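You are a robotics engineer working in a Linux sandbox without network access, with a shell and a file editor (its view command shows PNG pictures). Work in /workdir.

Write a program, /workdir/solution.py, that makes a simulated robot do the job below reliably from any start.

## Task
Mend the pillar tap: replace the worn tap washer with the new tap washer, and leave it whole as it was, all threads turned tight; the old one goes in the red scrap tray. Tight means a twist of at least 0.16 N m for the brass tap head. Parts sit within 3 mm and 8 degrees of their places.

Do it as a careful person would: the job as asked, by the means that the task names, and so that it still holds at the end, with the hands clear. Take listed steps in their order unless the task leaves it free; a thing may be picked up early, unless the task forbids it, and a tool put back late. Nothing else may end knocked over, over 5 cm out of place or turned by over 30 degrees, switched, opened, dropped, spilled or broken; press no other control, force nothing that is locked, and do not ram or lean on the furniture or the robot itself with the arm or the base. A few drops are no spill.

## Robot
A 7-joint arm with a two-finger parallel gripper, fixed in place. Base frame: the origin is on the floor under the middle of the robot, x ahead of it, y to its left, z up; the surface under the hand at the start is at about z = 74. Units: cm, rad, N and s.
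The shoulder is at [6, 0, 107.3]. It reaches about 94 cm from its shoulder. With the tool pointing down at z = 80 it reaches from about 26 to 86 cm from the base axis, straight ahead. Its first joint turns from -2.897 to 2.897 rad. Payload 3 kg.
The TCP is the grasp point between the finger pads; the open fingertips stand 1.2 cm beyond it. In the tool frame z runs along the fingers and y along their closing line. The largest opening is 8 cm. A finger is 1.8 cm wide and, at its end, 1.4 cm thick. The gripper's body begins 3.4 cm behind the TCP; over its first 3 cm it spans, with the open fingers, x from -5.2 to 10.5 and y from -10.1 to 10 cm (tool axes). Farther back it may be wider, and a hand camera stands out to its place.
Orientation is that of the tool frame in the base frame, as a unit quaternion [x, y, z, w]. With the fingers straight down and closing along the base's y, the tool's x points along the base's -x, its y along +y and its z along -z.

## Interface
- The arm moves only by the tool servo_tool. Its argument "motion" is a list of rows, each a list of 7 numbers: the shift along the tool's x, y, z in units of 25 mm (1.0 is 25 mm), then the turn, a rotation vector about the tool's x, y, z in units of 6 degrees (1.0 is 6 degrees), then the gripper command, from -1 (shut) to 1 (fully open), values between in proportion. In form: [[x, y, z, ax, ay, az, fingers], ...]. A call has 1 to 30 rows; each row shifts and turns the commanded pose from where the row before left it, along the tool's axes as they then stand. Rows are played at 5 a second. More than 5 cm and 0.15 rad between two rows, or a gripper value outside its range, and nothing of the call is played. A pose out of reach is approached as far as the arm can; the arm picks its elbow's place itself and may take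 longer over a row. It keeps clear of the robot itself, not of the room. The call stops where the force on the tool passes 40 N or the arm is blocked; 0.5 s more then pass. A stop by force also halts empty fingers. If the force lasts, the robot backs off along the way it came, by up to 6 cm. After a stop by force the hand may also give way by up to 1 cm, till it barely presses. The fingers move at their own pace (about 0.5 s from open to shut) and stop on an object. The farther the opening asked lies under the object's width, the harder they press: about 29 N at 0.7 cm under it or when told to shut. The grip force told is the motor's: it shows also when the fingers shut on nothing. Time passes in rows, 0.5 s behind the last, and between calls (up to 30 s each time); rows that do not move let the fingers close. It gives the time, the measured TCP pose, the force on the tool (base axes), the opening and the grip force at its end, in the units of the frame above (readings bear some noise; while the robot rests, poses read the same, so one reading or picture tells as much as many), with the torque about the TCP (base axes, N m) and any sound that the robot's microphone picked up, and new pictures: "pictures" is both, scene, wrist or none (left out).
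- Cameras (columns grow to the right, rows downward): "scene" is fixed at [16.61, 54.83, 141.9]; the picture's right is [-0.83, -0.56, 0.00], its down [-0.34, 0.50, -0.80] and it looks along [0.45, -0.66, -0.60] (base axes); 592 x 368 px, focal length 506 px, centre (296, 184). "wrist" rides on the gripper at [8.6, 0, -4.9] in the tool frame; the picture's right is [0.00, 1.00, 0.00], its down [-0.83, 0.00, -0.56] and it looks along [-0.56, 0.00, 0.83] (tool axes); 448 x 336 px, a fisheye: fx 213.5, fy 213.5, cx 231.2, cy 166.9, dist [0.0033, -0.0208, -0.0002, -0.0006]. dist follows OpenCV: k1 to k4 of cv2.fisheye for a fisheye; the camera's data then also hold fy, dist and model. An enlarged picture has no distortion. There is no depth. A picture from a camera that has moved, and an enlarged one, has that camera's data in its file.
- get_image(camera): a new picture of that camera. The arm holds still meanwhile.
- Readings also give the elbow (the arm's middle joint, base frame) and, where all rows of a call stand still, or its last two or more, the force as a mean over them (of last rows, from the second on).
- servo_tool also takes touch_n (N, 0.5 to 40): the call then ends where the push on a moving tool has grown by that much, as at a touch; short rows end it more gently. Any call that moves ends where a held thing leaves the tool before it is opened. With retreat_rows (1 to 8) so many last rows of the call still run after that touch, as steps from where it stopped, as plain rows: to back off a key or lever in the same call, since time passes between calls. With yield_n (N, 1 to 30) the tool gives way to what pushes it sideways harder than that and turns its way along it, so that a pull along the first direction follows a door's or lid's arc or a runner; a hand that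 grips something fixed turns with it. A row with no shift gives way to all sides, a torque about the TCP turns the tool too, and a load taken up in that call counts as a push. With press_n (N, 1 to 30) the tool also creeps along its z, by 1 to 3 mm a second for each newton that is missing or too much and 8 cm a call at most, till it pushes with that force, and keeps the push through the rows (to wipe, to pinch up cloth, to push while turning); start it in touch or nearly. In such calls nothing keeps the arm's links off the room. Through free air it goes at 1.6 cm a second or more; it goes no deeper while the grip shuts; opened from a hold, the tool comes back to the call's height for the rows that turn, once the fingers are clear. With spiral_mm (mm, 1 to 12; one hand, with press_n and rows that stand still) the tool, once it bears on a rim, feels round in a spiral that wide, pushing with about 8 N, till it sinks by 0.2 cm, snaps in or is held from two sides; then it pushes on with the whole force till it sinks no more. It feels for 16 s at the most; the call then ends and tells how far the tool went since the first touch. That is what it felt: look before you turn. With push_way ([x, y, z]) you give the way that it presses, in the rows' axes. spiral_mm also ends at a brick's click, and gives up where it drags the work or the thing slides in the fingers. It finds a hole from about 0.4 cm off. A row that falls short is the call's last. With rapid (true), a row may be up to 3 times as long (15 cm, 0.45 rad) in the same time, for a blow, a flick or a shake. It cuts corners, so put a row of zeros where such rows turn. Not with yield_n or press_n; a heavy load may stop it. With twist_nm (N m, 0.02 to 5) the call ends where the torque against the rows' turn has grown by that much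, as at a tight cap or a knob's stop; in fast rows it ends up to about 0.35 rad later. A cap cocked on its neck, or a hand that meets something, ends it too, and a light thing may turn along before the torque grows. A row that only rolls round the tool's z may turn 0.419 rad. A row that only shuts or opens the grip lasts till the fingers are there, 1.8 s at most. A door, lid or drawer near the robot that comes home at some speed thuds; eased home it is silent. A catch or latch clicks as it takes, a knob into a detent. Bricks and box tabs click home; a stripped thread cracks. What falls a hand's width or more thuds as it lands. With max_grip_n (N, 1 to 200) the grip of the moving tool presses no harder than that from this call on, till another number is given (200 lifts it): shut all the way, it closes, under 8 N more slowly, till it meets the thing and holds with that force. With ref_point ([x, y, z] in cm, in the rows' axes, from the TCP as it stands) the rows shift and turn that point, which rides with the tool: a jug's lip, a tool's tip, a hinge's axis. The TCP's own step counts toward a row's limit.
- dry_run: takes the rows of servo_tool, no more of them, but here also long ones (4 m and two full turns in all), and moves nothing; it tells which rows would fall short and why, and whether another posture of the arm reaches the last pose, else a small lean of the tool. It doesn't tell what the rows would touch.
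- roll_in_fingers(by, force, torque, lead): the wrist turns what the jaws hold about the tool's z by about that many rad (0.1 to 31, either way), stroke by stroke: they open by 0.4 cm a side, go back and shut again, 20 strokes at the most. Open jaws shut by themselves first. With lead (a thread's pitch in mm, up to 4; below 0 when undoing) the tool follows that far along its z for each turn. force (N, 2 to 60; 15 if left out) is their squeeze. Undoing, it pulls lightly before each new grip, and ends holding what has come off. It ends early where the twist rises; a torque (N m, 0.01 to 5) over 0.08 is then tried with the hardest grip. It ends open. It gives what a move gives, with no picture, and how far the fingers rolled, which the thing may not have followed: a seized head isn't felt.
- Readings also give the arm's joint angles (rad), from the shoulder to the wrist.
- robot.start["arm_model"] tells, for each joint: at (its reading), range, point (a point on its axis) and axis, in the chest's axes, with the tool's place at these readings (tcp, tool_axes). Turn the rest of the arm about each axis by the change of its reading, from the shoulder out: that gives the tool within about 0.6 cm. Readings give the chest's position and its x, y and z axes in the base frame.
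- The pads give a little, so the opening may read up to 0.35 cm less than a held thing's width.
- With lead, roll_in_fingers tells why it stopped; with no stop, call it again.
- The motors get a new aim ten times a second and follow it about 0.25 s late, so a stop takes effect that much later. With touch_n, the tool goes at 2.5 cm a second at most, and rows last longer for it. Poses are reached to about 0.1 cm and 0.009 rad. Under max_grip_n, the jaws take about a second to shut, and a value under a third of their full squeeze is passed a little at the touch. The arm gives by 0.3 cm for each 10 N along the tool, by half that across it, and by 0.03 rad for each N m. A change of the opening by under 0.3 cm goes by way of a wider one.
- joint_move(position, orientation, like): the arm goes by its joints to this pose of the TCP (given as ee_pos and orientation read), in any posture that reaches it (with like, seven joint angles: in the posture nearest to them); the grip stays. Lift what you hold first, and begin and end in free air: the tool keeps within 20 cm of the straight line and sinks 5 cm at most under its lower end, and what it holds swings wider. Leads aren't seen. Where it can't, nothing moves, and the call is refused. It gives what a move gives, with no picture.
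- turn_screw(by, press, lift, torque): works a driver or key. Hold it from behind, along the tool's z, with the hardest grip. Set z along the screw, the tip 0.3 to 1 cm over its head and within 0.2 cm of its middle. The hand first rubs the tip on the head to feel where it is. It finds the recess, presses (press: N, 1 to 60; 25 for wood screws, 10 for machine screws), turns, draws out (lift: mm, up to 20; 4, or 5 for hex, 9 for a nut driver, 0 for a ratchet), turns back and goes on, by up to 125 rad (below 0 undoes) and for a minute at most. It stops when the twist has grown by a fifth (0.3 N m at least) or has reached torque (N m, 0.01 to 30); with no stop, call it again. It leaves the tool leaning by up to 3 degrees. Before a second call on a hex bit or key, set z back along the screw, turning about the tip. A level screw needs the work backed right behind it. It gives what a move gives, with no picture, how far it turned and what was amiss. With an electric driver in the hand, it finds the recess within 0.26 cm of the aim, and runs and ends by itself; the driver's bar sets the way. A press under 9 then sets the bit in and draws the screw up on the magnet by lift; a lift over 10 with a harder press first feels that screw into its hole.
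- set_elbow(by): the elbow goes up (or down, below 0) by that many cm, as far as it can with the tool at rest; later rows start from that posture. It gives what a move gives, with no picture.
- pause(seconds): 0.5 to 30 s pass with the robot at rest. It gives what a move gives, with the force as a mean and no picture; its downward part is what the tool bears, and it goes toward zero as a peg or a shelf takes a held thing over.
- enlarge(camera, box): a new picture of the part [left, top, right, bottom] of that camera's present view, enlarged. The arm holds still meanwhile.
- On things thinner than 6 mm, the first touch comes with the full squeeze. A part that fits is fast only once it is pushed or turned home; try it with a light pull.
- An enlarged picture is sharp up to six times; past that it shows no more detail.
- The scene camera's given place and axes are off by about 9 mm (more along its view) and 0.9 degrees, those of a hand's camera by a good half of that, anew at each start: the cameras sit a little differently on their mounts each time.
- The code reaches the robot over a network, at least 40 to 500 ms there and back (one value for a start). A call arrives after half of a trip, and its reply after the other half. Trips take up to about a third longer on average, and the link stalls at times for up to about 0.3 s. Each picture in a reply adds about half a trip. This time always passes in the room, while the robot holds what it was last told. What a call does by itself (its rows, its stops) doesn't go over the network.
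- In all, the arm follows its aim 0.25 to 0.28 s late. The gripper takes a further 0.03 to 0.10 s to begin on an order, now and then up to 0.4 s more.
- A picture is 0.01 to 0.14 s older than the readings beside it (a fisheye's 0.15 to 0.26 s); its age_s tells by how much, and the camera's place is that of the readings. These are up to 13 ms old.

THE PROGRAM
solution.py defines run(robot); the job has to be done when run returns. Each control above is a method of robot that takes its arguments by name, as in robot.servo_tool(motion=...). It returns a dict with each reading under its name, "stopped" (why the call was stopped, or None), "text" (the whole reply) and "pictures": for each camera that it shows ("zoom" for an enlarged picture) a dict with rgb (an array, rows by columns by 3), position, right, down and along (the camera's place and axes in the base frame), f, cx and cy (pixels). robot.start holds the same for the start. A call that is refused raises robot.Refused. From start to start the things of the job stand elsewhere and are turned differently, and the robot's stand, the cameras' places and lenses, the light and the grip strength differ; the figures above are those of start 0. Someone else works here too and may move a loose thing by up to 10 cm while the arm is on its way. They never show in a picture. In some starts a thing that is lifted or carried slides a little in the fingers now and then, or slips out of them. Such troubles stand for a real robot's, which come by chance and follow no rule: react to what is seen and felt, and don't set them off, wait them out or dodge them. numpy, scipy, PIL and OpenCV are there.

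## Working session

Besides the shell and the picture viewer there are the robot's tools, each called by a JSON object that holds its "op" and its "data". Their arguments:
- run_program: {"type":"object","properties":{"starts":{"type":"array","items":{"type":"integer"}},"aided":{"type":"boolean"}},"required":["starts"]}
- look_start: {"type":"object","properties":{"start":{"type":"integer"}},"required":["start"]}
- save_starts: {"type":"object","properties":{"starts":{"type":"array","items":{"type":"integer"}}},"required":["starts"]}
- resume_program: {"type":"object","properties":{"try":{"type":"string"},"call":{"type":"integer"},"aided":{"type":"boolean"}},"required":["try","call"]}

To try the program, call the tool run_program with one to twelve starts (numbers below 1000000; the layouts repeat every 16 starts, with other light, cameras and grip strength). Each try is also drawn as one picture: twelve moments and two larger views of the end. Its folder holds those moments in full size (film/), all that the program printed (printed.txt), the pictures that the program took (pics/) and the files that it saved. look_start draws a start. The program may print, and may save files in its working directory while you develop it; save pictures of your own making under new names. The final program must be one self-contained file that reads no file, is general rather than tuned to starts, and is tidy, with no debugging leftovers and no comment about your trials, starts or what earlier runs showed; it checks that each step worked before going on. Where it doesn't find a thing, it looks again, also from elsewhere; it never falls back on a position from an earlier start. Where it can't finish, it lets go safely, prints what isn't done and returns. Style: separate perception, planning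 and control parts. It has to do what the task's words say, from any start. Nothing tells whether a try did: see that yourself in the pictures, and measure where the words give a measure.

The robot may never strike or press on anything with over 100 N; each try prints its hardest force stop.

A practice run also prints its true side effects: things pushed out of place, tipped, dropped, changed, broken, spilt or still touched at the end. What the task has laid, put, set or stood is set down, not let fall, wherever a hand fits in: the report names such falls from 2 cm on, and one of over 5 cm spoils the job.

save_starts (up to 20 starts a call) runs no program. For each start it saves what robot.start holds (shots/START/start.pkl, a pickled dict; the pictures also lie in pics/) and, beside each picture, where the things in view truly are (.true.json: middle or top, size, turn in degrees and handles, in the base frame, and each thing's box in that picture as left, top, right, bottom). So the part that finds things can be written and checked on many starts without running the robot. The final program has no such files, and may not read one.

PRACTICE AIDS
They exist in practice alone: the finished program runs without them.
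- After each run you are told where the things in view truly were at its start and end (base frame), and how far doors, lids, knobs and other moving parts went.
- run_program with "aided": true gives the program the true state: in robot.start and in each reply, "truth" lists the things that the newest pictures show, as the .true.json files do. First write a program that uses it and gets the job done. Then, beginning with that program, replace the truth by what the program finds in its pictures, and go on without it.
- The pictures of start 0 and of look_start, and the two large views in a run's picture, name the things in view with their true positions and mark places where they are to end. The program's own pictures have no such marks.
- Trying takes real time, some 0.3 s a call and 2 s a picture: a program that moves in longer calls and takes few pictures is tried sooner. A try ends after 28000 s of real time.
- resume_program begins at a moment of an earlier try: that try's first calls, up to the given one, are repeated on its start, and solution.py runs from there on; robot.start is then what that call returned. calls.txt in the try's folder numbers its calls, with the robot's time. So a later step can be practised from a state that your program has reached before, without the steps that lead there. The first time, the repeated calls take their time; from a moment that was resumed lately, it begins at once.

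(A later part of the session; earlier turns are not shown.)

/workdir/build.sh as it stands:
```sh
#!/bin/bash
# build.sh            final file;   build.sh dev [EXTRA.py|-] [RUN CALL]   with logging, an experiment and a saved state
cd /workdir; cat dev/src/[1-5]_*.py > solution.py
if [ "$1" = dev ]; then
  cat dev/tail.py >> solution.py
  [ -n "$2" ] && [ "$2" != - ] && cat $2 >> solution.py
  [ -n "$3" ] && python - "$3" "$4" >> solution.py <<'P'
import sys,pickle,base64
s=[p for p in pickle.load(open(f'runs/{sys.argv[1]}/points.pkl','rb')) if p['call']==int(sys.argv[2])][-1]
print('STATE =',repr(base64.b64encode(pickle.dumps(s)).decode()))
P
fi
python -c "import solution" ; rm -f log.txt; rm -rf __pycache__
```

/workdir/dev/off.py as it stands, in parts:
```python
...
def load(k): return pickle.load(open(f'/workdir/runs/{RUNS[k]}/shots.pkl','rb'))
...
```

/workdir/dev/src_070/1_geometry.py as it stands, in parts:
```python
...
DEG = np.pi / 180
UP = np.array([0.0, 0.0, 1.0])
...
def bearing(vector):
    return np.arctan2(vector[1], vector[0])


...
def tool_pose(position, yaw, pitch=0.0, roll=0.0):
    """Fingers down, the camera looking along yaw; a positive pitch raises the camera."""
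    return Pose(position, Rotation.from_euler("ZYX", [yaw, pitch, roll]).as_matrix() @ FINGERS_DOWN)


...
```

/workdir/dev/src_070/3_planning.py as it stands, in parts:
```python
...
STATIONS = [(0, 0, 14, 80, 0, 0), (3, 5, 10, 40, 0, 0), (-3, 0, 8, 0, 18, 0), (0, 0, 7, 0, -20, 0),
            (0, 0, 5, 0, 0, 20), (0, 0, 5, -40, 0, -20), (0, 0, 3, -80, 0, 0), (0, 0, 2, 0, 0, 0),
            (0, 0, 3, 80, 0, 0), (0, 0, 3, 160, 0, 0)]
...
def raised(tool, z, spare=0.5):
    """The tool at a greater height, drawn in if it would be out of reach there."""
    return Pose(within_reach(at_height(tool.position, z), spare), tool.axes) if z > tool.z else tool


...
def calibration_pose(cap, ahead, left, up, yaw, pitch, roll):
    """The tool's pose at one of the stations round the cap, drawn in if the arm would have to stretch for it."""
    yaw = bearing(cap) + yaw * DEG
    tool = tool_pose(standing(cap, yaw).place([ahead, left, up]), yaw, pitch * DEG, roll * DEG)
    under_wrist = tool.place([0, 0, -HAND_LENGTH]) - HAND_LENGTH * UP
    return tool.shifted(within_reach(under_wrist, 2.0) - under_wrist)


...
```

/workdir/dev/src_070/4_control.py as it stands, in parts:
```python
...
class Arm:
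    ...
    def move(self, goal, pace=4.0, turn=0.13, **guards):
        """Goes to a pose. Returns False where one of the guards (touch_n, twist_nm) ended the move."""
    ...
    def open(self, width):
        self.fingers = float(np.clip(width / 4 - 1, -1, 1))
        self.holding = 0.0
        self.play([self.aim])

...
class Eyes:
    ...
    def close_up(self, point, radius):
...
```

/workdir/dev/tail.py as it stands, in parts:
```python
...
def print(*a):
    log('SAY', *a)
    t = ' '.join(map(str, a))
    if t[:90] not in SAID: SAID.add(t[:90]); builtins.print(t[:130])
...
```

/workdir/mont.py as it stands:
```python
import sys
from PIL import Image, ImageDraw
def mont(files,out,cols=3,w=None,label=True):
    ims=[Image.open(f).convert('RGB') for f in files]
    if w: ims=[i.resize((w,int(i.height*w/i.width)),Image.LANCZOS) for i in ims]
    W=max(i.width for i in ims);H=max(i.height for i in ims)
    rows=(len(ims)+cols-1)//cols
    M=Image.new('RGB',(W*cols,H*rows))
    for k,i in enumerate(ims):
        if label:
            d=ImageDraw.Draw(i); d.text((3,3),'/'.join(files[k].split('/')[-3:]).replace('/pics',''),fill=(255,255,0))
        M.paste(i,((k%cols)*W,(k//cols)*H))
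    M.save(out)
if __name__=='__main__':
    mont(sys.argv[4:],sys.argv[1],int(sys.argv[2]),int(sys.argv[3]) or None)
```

View /workdir/tmp/m.png

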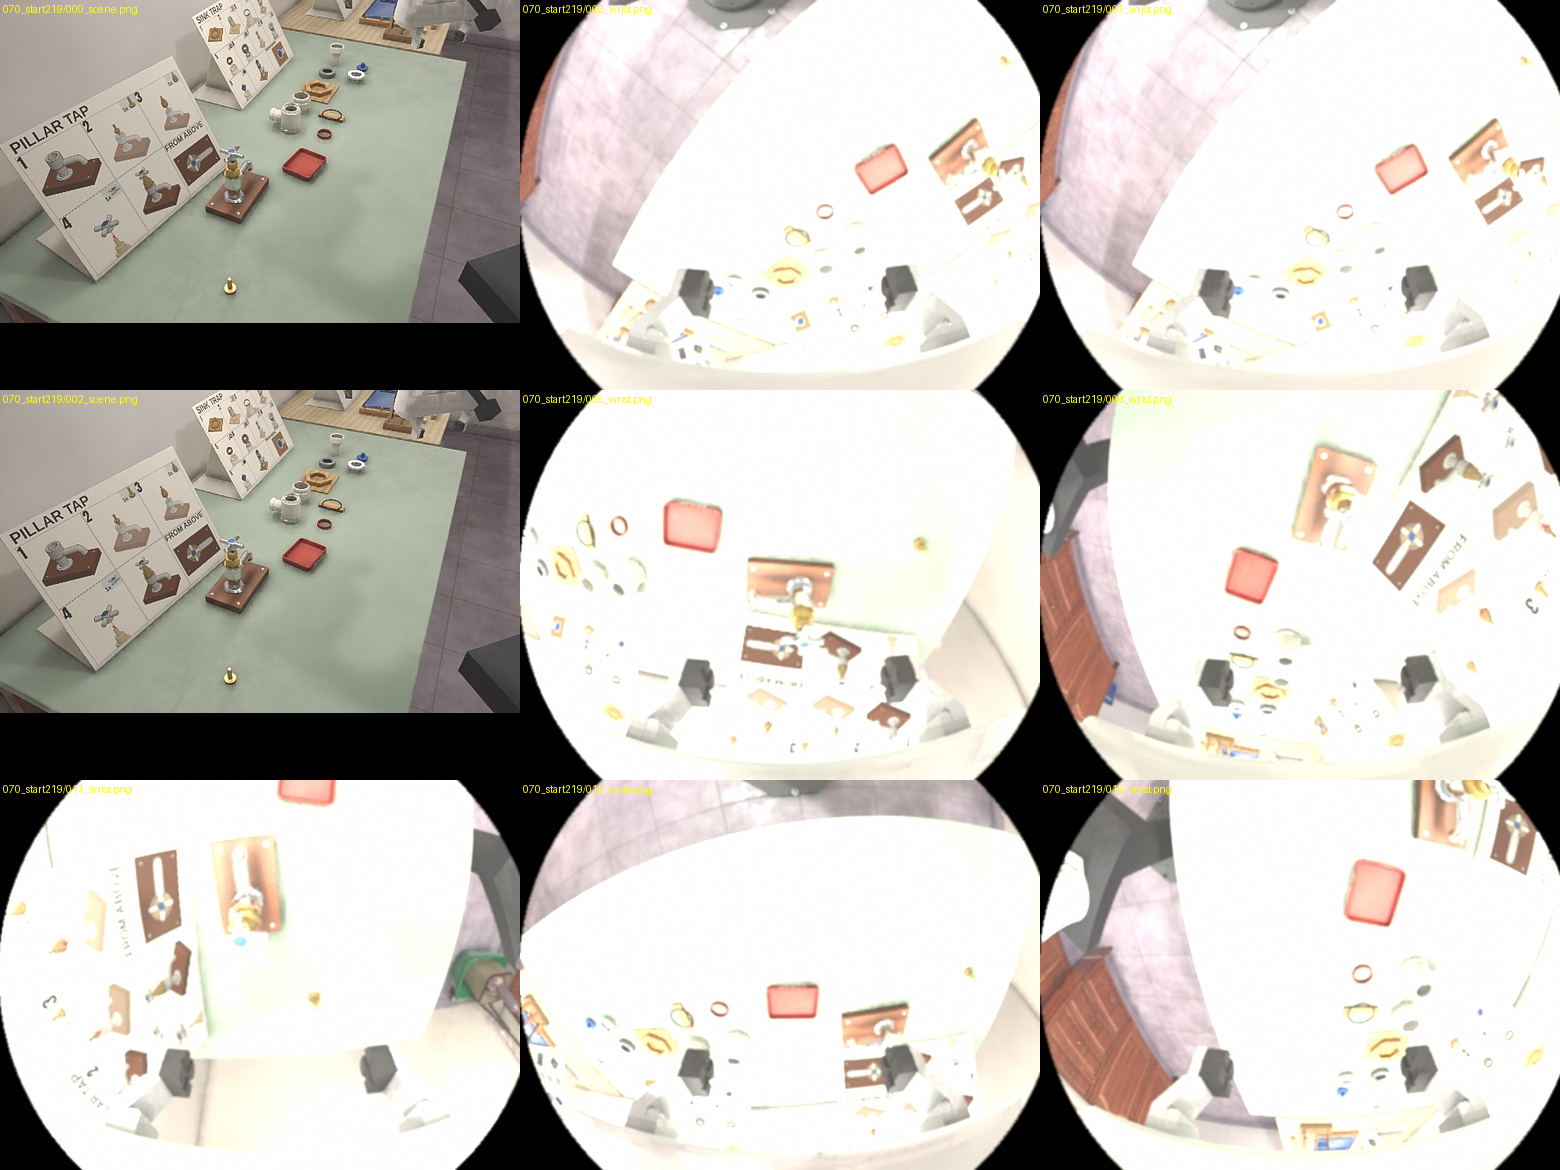

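```bash
cd /workdir && python - <<'E'
import glob,numpy as np,re
from PIL import Image
seen={}
for f in glob.glob('runs/*/pics/000_wrist.png'):
    s=int(re.search(r'start(\d+)',f)[1]); r=int(f[5:8])
    if s in seen and seen[s][0]<r: continue
    seen[s]=(r,f)
rows=[]
for s,(r,f) in seen.items():
    a=np.array(Image.open(f).convert('RGB')).astype(float); m=a.max(2)>22
    try: b=np.array(Image.open(f.replace('wrist','scene')).convert('RGB')).astype(float)
    except Exception: continue
    rows.append((np.percentile(a[...,1][m],70),(a[...,1][m]>250).mean(),np.percentile(b[...,1],70),s,r))
rows.sort(); print(len(rows))
for r in rows[:6]+rows[-22:]: print(np.round(r,2), r[3]%16)
print(np.percentile([r[0] for r in rows],[5,25,50,75,95]))
print([ (r[3],r[0]) for r in rows if r[3]%16==11])
for f in sorted(glob.glob('runs/070_start219/pics/*wrist.png'))[::3]:
    a=np.array(Image.open(f).convert('RGB')).astype(float); m=a.max(2)>22
    print(f[-13:-10],round((a[...,1][m]>250).mean(),2),a[245:255,150:158].mean().round(),end=' | ')
E
cat runs/070_start219/pics/005_wrist.json; cat runs/070_start220/pics/000_wrist.json
```

```text
96
[108.   0. 137. 195.  62.] 3
[133.   0. 140. 191.  61.] 15
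[134.   0. 126. 227.  70.] 3
[135.   0. 133. 225.  70.] 1
[136.   0. 126. 230.  70.] 6
[136.   0. 189. 151.  51.] 7
[170.   0. 156. 213.  63.] 5
[171.   0. 156. 154.  51.] 10
[171.   0. 184. 165.  57.] 5
[171.   0. 153. 162.  57.] 2
[172.   0. 154. 178.  60.] 2
[172.   0. 164. 160.  57.] 0
[173.   0. 160. 182.  60.] 6
[1.76e+02 1.00e-02 1.31e+02 2.17e+02 6.30e+01] 9
[178.   0. 160.  13.  53.] 13
[179.   0. 134. 170.  57.] 10
[1.80e+02 1.00e-02 1.53e+02 1.59e+02 5.70e+01] 15
[182.   0. 177. 214.  63.] 6
[183.   0. 172.   2.  52.] 2
[184.   0. 171. 220.  70.] 12
[185.   0. 171. 180.  60.] 4
[185.   0. 156. 218.  63.] 10
[187.   0. 163.  11.  50.] 11
[188.   0. 168. 189.  61.] 13
[1.90e+02 1.00e-02 1.72e+02 2.00e+02 6.20e+01] 8
[192.   0. 135. 196.  62.] 4
[197.   0. 173.   6.  52.] 6
[255.     0.63 177.   219.    70.  ] 11
[136.   149.   158.5  167.5  187.25]
[(187, np.float64(139.0)), (171, np.float64(148.0)), (203, np.float64(159.0)), (155, np.float64(165.0)), (11, np.float64(187.0)), (219, np.float64(255.0))]
000 0.63 120.0 | 008 0.69 111.0 | 016 0.67 122.0 | 024 0.77 120.0 | 033 0.84 129.0 | 041 0.75 118.0 | 050 0.81 127.0 | 058 0.57 111.0 | 067 0.7 116.0 | 075 0.73 118.0 | 083 0.75 109.0 | 091 0.7 118.0 | 100 0.58 115.0 | 108 0.51 115.0 | 116 0.7 113.0 | 123 0.8 128.0 | 130 0.43 110.0 | 138 0.77 112.0 | 145 0.79 124.0 | 154 0.71 121.0 | {"position": [33.22, 40.22, 110.89], "right": [-0.7725, 0.6351, -0.0001], "down": [0.5235, 0.6367, 0.5661], "along": [0.3596, 0.4373, -0.8243], "f": 213.5, "cx": 231.2, "cy": 166.9, "fy": 213.5, "dist": [0.0033, -0.0208, -0.0002, -0.0006], "model": "fisheye", "age_s": 0.185}{"position": [8.4, 47.58, 120.01], "right": [-0.0011, 1.0, 0.0016], "down": [0.8267, 0.0, 0.5627], "along": [0.5627, 0.0019, -0.8267], "f": 213.5, "cx": 231.2, "cy":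 166.9, "fy": 213.5, "dist": [0.0033, -0.0208, -0.0002, -0.0006], "model": "fisheye", "age_s": 0.176}
```

{"op": "save_starts", "data": {"starts": [1000,1001,1002,1003,1004,1005,1006,1007,1008,1009,1010,1011,1012,1013,1014,1015,1016,1017,1018,219]}}

```text
shots/1000: start.pkl, pics/000_scene.true.json, pics/000_wrist.true.json
shots/1001: start.pkl, pics/000_scene.true.json, pics/000_wrist.true.json
shots/1002: start.pkl, pics/000_scene.true.json, pics/000_wrist.true.json
shots/1003: start.pkl, pics/000_scene.true.json, pics/000_wrist.true.json
shots/1004: start.pkl, pics/000_scene.true.json, pics/000_wrist.true.json
shots/1005: start.pkl, pics/000_scene.true.json, pics/000_wrist.true.json
shots/1006: start.pkl, pics/000_scene.true.json, pics/000_wrist.true.json
shots/1007: start.pkl, pics/000_scene.true.json, pics/000_wrist.true.json
shots/1008: start.pkl, pics/000_scene.true.json, pics/000_wrist.true.json
shots/1009: start.pkl, pics/000_scene.true.json, pics/000_wrist.true.json
shots/1010: start.pkl, pics/000_scene.true.json, pics/000_wrist.true.json
shots/1011: start.pkl, pics/000_scene.true.json, pics/000_wrist.true.json
shots/1012: start.pkl, pics/000_scene.true.json, pics/000_wrist.true.json
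shots/1013: start.pkl, pics/000_scene.true.json, pics/000_wrist.true.json
shots/1014: start.pkl, pics/000_scene.true.json, pics/000_wrist.true.json
shots/1015: start.pkl, pics/000_scene.true.json, pics/000_wrist.true.json
shots/1016: start.pkl, pics/000_scene.true.json, pics/000_wrist.true.json
shots/1017: start.pkl, pics/000_scene.true.json, pics/000_wrist.true.json
shots/1018: start.pkl, pics/000_scene.true.json, pics/000_wrist.true.json
shots/219: start.pkl, pics/000_scene.true.json, pics/000_wrist.true.json
```

```bash
cd /workdir && cat > dev/expo.py <<'E'
import glob,numpy as np,pickle
rows=[]
for d in glob.glob('shots/*/start.pkl'):
    s=pickle.load(open(d,'rb')); n=int(d.split('/')[1])
    a=np.array(s['pictures']['wrist']['rgb']).astype(float); m=a.max(2)>22; b=np.array(s['pictures']['scene']['rgb']).astype(float)
    rows.append((np.percentile(a[...,1][m],70),np.median(a[m].mean(1)),a[m].mean(),(a[...,1][m]>250).mean(),np.percentile(b[...,1],70),n,s['ee_pos']))
rows.sort(); print(len(rows))
for r in rows[:3]+rows[-8:]: print(*[round(float(x),2) for x in r[:6]],r[6])
print('scene',sorted((r[4],r[5]) for r in rows)[-3:])
E
python dev/expo.py; df -h /workdir | tail -1
```

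```text
36
131.0 104.0 103.08 0.0 128.0 1014.0 [1.23, 47.71, 107.83]
136.0 108.33 110.85 0.0 144.0 3.0 [34.83, 36.92, 108.63]
139.0 118.33 119.22 0.0 180.0 1015.0 [42.41, 33.57, 107.41]
178.0 156.33 148.67 0.0 160.0 13.0 [39.59, 28.02, 107.91]
180.0 155.33 147.02 0.0 156.0 1000.0 [8.44, 55.3, 107.81]
183.0 159.67 156.7 0.0 172.0 2.0 [29.07, 47.21, 109.43]
184.0 162.67 161.06 0.0 149.0 1013.0 [31.73, 43.59, 111.36]
186.0 156.33 154.47 0.0 160.0 1007.0 [38.51, 40.62, 105.87]
187.0 158.33 153.67 0.0 163.0 11.0 [21.69, 40.64, 113.4]
197.0 171.67 165.91 0.0 173.0 6.0 [43.58, 32.59, 107.61]
255.0 253.67 238.27 0.63 177.0 219.0 [40.25, 21.51, 111.26]
scene [(np.float64(180.0), 1015), (np.float64(181.0), 1), (np.float64(182.0), 5)]
/dev/vda        252G  9.4G   72G  12% /
```

{"op": "save_starts", "data": {"starts": [1019,1020,1021,1022,1023,1024,1025,1026,1027,1028,1029,1030,1031,1032,1033,1034,1035,1036,1037,1038]}}

```text
shots/1019: start.pkl, pics/000_scene.true.json, pics/000_wrist.true.json
shots/1020: start.pkl, pics/000_scene.true.json, pics/000_wrist.true.json
shots/1021: start.pkl, pics/000_scene.true.json, pics/000_wrist.true.json
shots/1022: start.pkl, pics/000_scene.true.json, pics/000_wrist.true.json
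shots/1023: start.pkl, pics/000_scene.true.json, pics/000_wrist.true.json
shots/1024: start.pkl, pics/000_scene.true.json, pics/000_wrist.true.json
shots/1025: start.pkl, pics/000_scene.true.json, pics/000_wrist.true.json
shots/1026: start.pkl, pics/000_scene.true.json, pics/000_wrist.true.json
shots/1027: start.pkl, pics/000_scene.true.json, pics/000_wrist.true.json
shots/1028: start.pkl, pics/000_scene.true.json, pics/000_wrist.true.json
shots/1029: start.pkl, pics/000_scene.true.json, pics/000_wrist.true.json
shots/1030: start.pkl, pics/000_scene.true.json, pics/000_wrist.true.json
shots/1031: start.pkl, pics/000_scene.true.json, pics/000_wrist.true.json
shots/1032: start.pkl, pics/000_scene.true.json, pics/000_wrist.true.json
shots/1033: start.pkl, pics/000_scene.true.json, pics/000_wrist.true.json
shots/1034: start.pkl, pics/000_scene.true.json, pics/000_wrist.true.json
shots/1035: start.pkl, pics/000_scene.true.json, pics/000_wrist.true.json
shots/1036: start.pkl, pics/000_scene.true.json, pics/000_wrist.true.json
shots/1037: start.pkl, pics/000_scene.true.json, pics/000_wrist.true.json
shots/1038: start.pkl, pics/000_scene.true.json, pics/000_wrist.true.json
```

{"op": "save_starts", "data": {"starts": [1039,1040,1041,1042,1043,1044,1045,1046,1047,1048,1049,1050,1051,1052,1053,1054,1055,1056,1057,1058]}}

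```text
shots/1039: start.pkl, pics/000_scene.true.json, pics/000_wrist.true.json
shots/1040: start.pkl, pics/000_scene.true.json, pics/000_wrist.true.json
shots/1041: start.pkl, pics/000_scene.true.json, pics/000_wrist.true.json
shots/1042: start.pkl, pics/000_scene.true.json, pics/000_wrist.true.json
shots/1043: start.pkl, pics/000_scene.true.json, pics/000_wrist.true.json
shots/1044: start.pkl, pics/000_scene.true.json, pics/000_wrist.true.json
shots/1045: start.pkl, pics/000_scene.true.json, pics/000_wrist.true.json
shots/1046: start.pkl, pics/000_scene.true.json, pics/000_wrist.true.json
shots/1047: start.pkl, pics/000_scene.true.json, pics/000_wrist.true.json
shots/1048: start.pkl, pics/000_scene.true.json, pics/000_wrist.true.json
shots/1049: start.pkl, pics/000_scene.true.json, pics/000_wrist.true.json
shots/1050: start.pkl, pics/000_scene.true.json, pics/000_wrist.true.json
shots/1051: start.pkl, pics/000_scene.true.json, pics/000_wrist.true.json
shots/1052: start.pkl, pics/000_scene.true.json, pics/000_wrist.true.json
shots/1053: start.pkl, pics/000_scene.true.json, pics/000_wrist.true.json
shots/1054: start.pkl, pics/000_scene.true.json, pics/000_wrist.true.json
shots/1055: start.pkl, pics/000_scene.true.json, pics/000_wrist.true.json
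shots/1056: start.pkl, pics/000_scene.true.json, pics/000_wrist.true.json
shots/1057: start.pkl, pics/000_scene.true.json, pics/000_wrist.true.json
shots/1058: start.pkl, pics/000_scene.true.json, pics/000_wrist.true.json
```

{"op": "save_starts", "data": {"starts": [1059,1060,1061,1062,1063,1064,1065,1066,1067,1068,1069,1070,1071,1072,1073,1074,1075,1076,1077,1078]}}

```text
shots/1059: start.pkl, pics/000_scene.true.json, pics/000_wrist.true.json
shots/1060: start.pkl, pics/000_scene.true.json, pics/000_wrist.true.json
shots/1061: start.pkl, pics/000_scene.true.json, pics/000_wrist.true.json
shots/1062: start.pkl, pics/000_scene.true.json, pics/000_wrist.true.json
shots/1063: start.pkl, pics/000_scene.true.json, pics/000_wrist.true.json
shots/1064: start.pkl, pics/000_scene.true.json, pics/000_wrist.true.json
shots/1065: start.pkl, pics/000_scene.true.json, pics/000_wrist.true.json
shots/1066: start.pkl, pics/000_scene.true.json, pics/000_wrist.true.json
shots/1067: start.pkl, pics/000_scene.true.json, pics/000_wrist.true.json
shots/1068: start.pkl, pics/000_scene.true.json, pics/000_wrist.true.json
shots/1069: start.pkl, pics/000_scene.true.json, pics/000_wrist.true.json
shots/1070: start.pkl, pics/000_scene.true.json, pics/000_wrist.true.json
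shots/1071: start.pkl, pics/000_scene.true.json, pics/000_wrist.true.json
shots/1072: start.pkl, pics/000_scene.true.json, pics/000_wrist.true.json
shots/1073: start.pkl, pics/000_scene.true.json, pics/000_wrist.true.json
shots/1074: start.pkl, pics/000_scene.true.json, pics/000_wrist.true.json
shots/1075: start.pkl, pics/000_scene.true.json, pics/000_wrist.true.json
shots/1076: start.pkl, pics/000_scene.true.json, pics/000_wrist.true.json
shots/1077: start.pkl, pics/000_scene.true.json, pics/000_wrist.true.json
shots/1078: start.pkl, pics/000_scene.true.json, pics/000_wrist.true.json
```

{"op": "save_starts", "data": {"starts": [1079,1080,1081,1082,1083,1084,1085,1086,1087,1088,1089,1090,1091,1092,1093,1094,1095,1096,1097,1098]}}

```text
shots/1079: start.pkl, pics/000_scene.true.json, pics/000_wrist.true.json
shots/1080: start.pkl, pics/000_scene.true.json, pics/000_wrist.true.json
shots/1081: start.pkl, pics/000_scene.true.json, pics/000_wrist.true.json
shots/1082: start.pkl, pics/000_scene.true.json, pics/000_wrist.true.json
shots/1083: start.pkl, pics/000_scene.true.json, pics/000_wrist.true.json
shots/1084: start.pkl, pics/000_scene.true.json, pics/000_wrist.true.json
shots/1085: start.pkl, pics/000_scene.true.json, pics/000_wrist.true.json
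shots/1086: start.pkl, pics/000_scene.true.json, pics/000_wrist.true.json
shots/1087: start.pkl, pics/000_scene.true.json, pics/000_wrist.true.json
shots/1088: start.pkl, pics/000_scene.true.json, pics/000_wrist.true.json
shots/1089: start.pkl, pics/000_scene.true.json, pics/000_wrist.true.json
shots/1090: start.pkl, pics/000_scene.true.json, pics/000_wrist.true.json
shots/1091: start.pkl, pics/000_scene.true.json, pics/000_wrist.true.json
shots/1092: start.pkl, pics/000_scene.true.json, pics/000_wrist.true.json
shots/1093: start.pkl, pics/000_scene.true.json, pics/000_wrist.true.json
shots/1094: start.pkl, pics/000_scene.true.json, pics/000_wrist.true.json
shots/1095: start.pkl, pics/000_scene.true.json, pics/000_wrist.true.json
shots/1096: start.pkl, pics/000_scene.true.json, pics/000_wrist.true.json
shots/1097: start.pkl, pics/000_scene.true.json, pics/000_wrist.true.json
shots/1098: start.pkl, pics/000_scene.true.json, pics/000_wrist.true.json
```

{"op": "save_starts", "data": {"starts": [1099,1100,1101,1102,1103,1104,1105,1106,1107,1108,1109,1110,1111,1112,1113,1114,1115,1116,1117,1118]}}

```text
shots/1099: start.pkl, pics/000_scene.true.json, pics/000_wrist.true.json
shots/1100: start.pkl, pics/000_scene.true.json, pics/000_wrist.true.json
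shots/1101: start.pkl, pics/000_scene.true.json, pics/000_wrist.true.json
shots/1102: start.pkl, pics/000_scene.true.json, pics/000_wrist.true.json
shots/1103: start.pkl, pics/000_scene.true.json, pics/000_wrist.true.json
shots/1104: start.pkl, pics/000_scene.true.json, pics/000_wrist.true.json
shots/1105: start.pkl, pics/000_scene.true.json, pics/000_wrist.true.json
shots/1106: start.pkl, pics/000_scene.true.json, pics/000_wrist.true.json
shots/1107: start.pkl, pics/000_scene.true.json, pics/000_wrist.true.json
shots/1108: start.pkl, pics/000_scene.true.json, pics/000_wrist.true.json
shots/1109: start.pkl, pics/000_scene.true.json, pics/000_wrist.true.json
shots/1110: start.pkl, pics/000_scene.true.json, pics/000_wrist.true.json
shots/1111: start.pkl, pics/000_scene.true.json, pics/000_wrist.true.json
shots/1112: start.pkl, pics/000_scene.true.json, pics/000_wrist.true.json
shots/1113: start.pkl, pics/000_scene.true.json, pics/000_wrist.true.json
shots/1114: start.pkl, pics/000_scene.true.json, pics/000_wrist.true.json
shots/1115: start.pkl, pics/000_scene.true.json, pics/000_wrist.true.json
shots/1116: start.pkl, pics/000_scene.true.json, pics/000_wrist.true.json
shots/1117: start.pkl, pics/000_scene.true.json, pics/000_wrist.true.json
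shots/1118: start.pkl, pics/000_scene.true.json, pics/000_wrist.true.json
```

```bash
cd /workdir && python dev/expo.py
```

```text
136
128.0 109.67 106.7 0.0 144.0 1045.0 [13.34, 38.11, 112.61]
129.0 107.33 104.25 0.0 132.0 1070.0 [6.79, 43.16, 115.81]
131.0 104.0 103.08 0.0 128.0 1014.0 [1.23, 47.71, 107.83]
186.0 156.33 154.47 0.0 160.0 1007.0 [38.51, 40.62, 105.87]
187.0 158.33 153.67 0.0 163.0 11.0 [21.69, 40.64, 113.4]
194.0 161.33 159.85 0.0 173.0 1100.0 [32.37, 36.21, 111.31]
195.0 171.0 163.51 0.0 163.0 1102.0 [41.41, 21.88, 113.78]
197.0 171.67 165.91 0.0 173.0 6.0 [43.58, 32.59, 107.61]
198.0 175.0 167.23 0.0 153.0 1113.0 [45.27, 10.55, 105.83]
208.0 179.0 171.37 0.03 172.0 1058.0 [18.61, 42.71, 114.74]
255.0 253.67 238.27 0.63 177.0 219.0 [40.25, 21.51, 111.26]
scene [(np.float64(182.0), 1116), (np.float64(184.0), 1098), (np.float64(187.0), 1104)]
```

```bash
cd /workdir && cat > dev/x_over.py <<'E'
def EXPERIMENT(job):
    arm, eyes = job.arm, job.eyes
    cap = np.array([47.9, 60.7, 89.1])
    arm.move(raised(arm.aim, 106))
    for st in [STATIONS[0], STATIONS[2], STATIONS[6], STATIONS[7]]:
        arm.move(calibration_pose(cap, *st)); eyes.close_up(cap - 2 * UP, 5.0)
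    w = np.array([25.8, 68.1, 75.7]); arm.move(raised(arm.aim, 100))
    arm.move(tool_pose(w + 24 * UP, bearing(w)))
    for t in (0, 90):
        arm.move(tool_pose(w + 11.5 * UP, bearing(w) + t * DEG)); eyes.close_up(w, 3.5)
    arm.move(raised(arm.aim, 106))
E
bash build.sh dev dev/x_over.py
```

```text
(no output)
```

{"op": "run_program", "data": {"starts": [219], "aided": true}}

```text
start 219: the program ran to its end; ended at 36 s after 22 calls; force stops 0; side effects: none; picture: runs/077_start219/film.png
truly, at the start (base frame, cm): new tap washer middle [25.8, 68.1, 75.7], turned 27.0 degrees; brass tap head middle [47.9, 60.7, 85.1], turned -45.0 degrees; cross handle middle [47.9, 60.7, 88.2], turned -45.0 degrees; scrap tray top [54.4, 40.1, 74.4], turned -54.0 degrees; red scrap tray middle [54.4, 40.1, 74.9], turned -54.0 degrees
truly, at the end (base frame, cm): new tap washer middle [25.8, 68.1, 75.7], turned 27.0 degrees; brass tap head middle [47.9, 60.7, 85.1], turned -45.0 degrees; cross handle middle [47.9, 60.7, 88.2], turned -45.0 degrees; scrap tray top [54.4, 40.1, 74.4], turned -54.0 degrees; tap leaflet middle [56.0, 80.8, 87.3], turned -53.0 degrees
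```

```bash
cd /workdir && bash build.sh && cmp solution.py dev/sol_070.py; python mont.py tmp/m.png 3 400 $(ls runs/071_start219/pics/*zoom*.png | head -9)
```

```text
ls: cannot access 'runs/071_start219/pics/*zoom*.png': No such file or directory
Traceback (most recent call last):
  File "/workdir/mont.py", line 15, in <module>
    mont(sys.argv[4:],sys.argv[1],int(sys.argv[2]),int(sys.argv[3]) or None)
    ~~~~^^^^^^^^^^^^^^^^^^^^^^^^^^^^^^^^^^^^^^^^^^^^^^^^^^^^^^^^^^^^^^^^^^^^
  File "/workdir/mont.py", line 6, in mont
    W=max(i.width for i in ims);H=max(i.height for i in ims)
ValueError: max() iterable argument is empty
```

View /workdir/tmp/m.png

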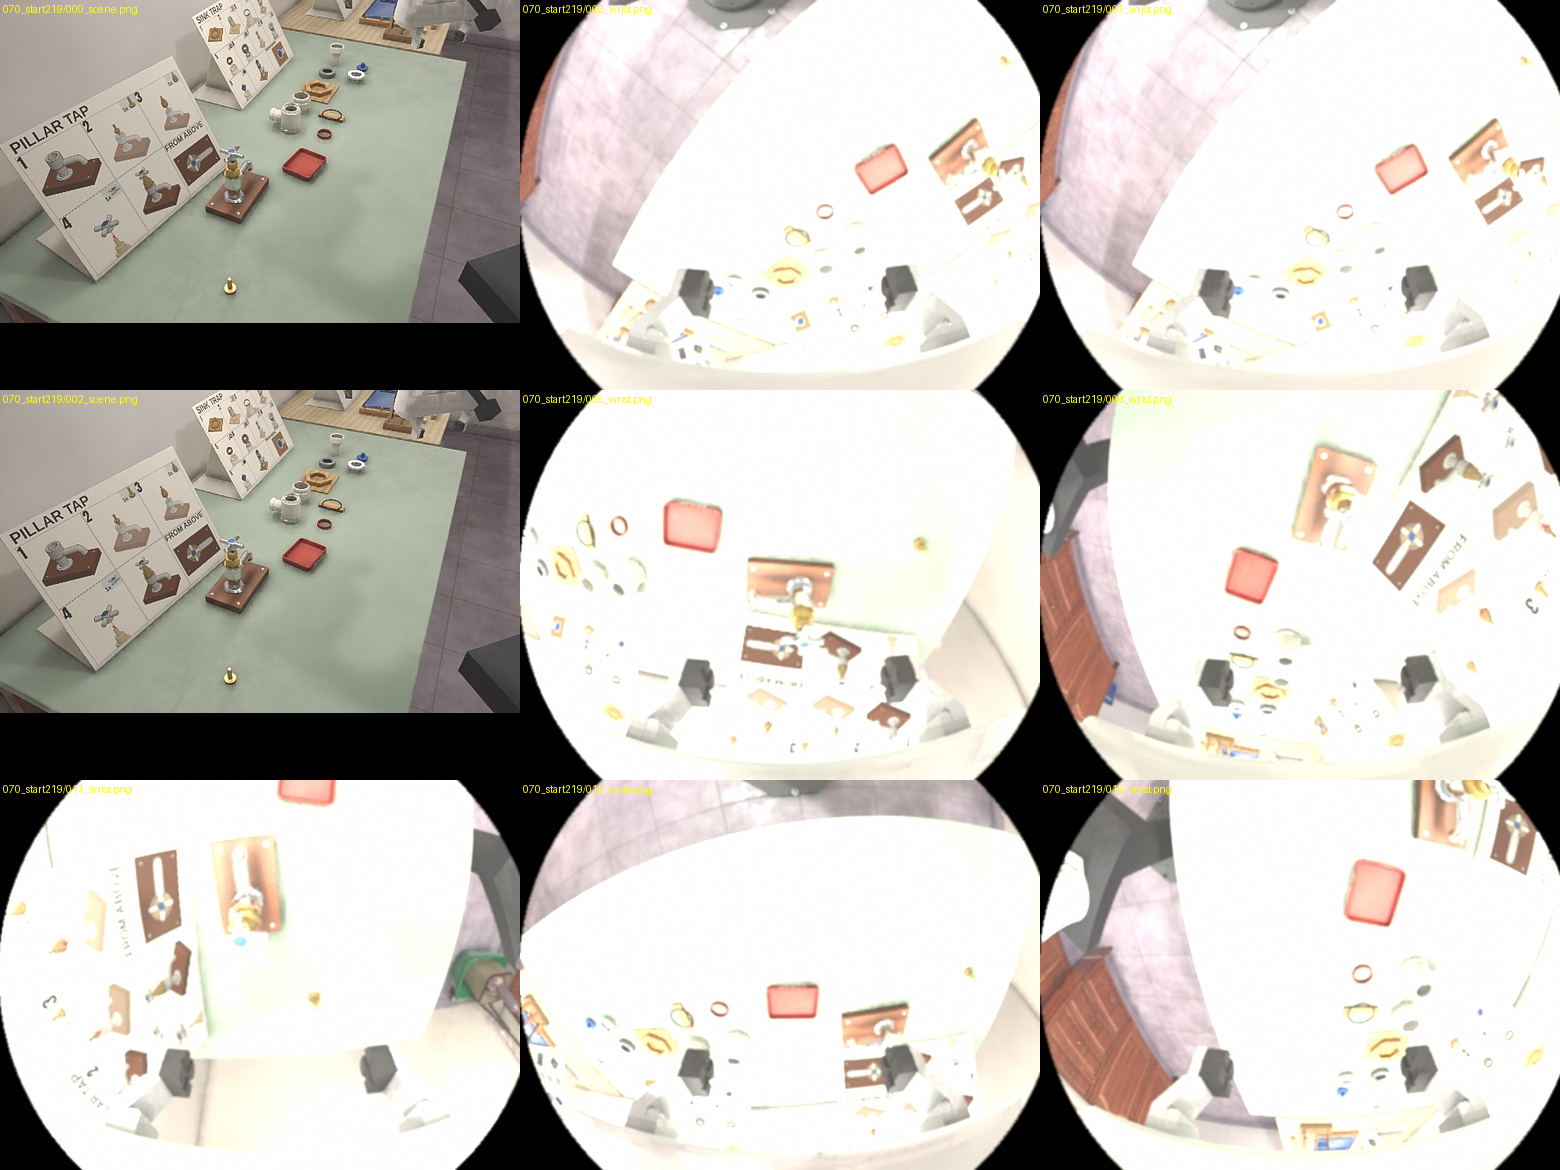

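```bash
cd /workdir && python mont.py tmp/m.png 3 360 $(ls runs/077_start219/pics/*zoom*.png | head -9)
```

```text
(no output)
```

View /workdir/tmp/m.png

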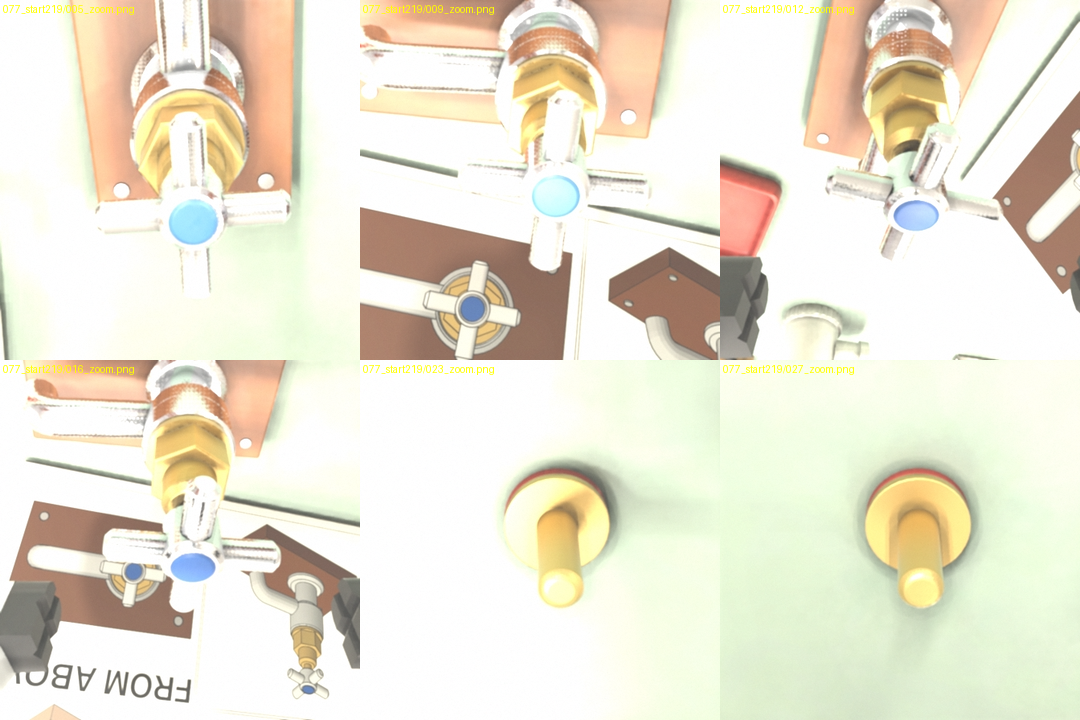

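```bash
cd /workdir && cmp solution.py dev/sol_070.py && echo same
```

```text
same
```

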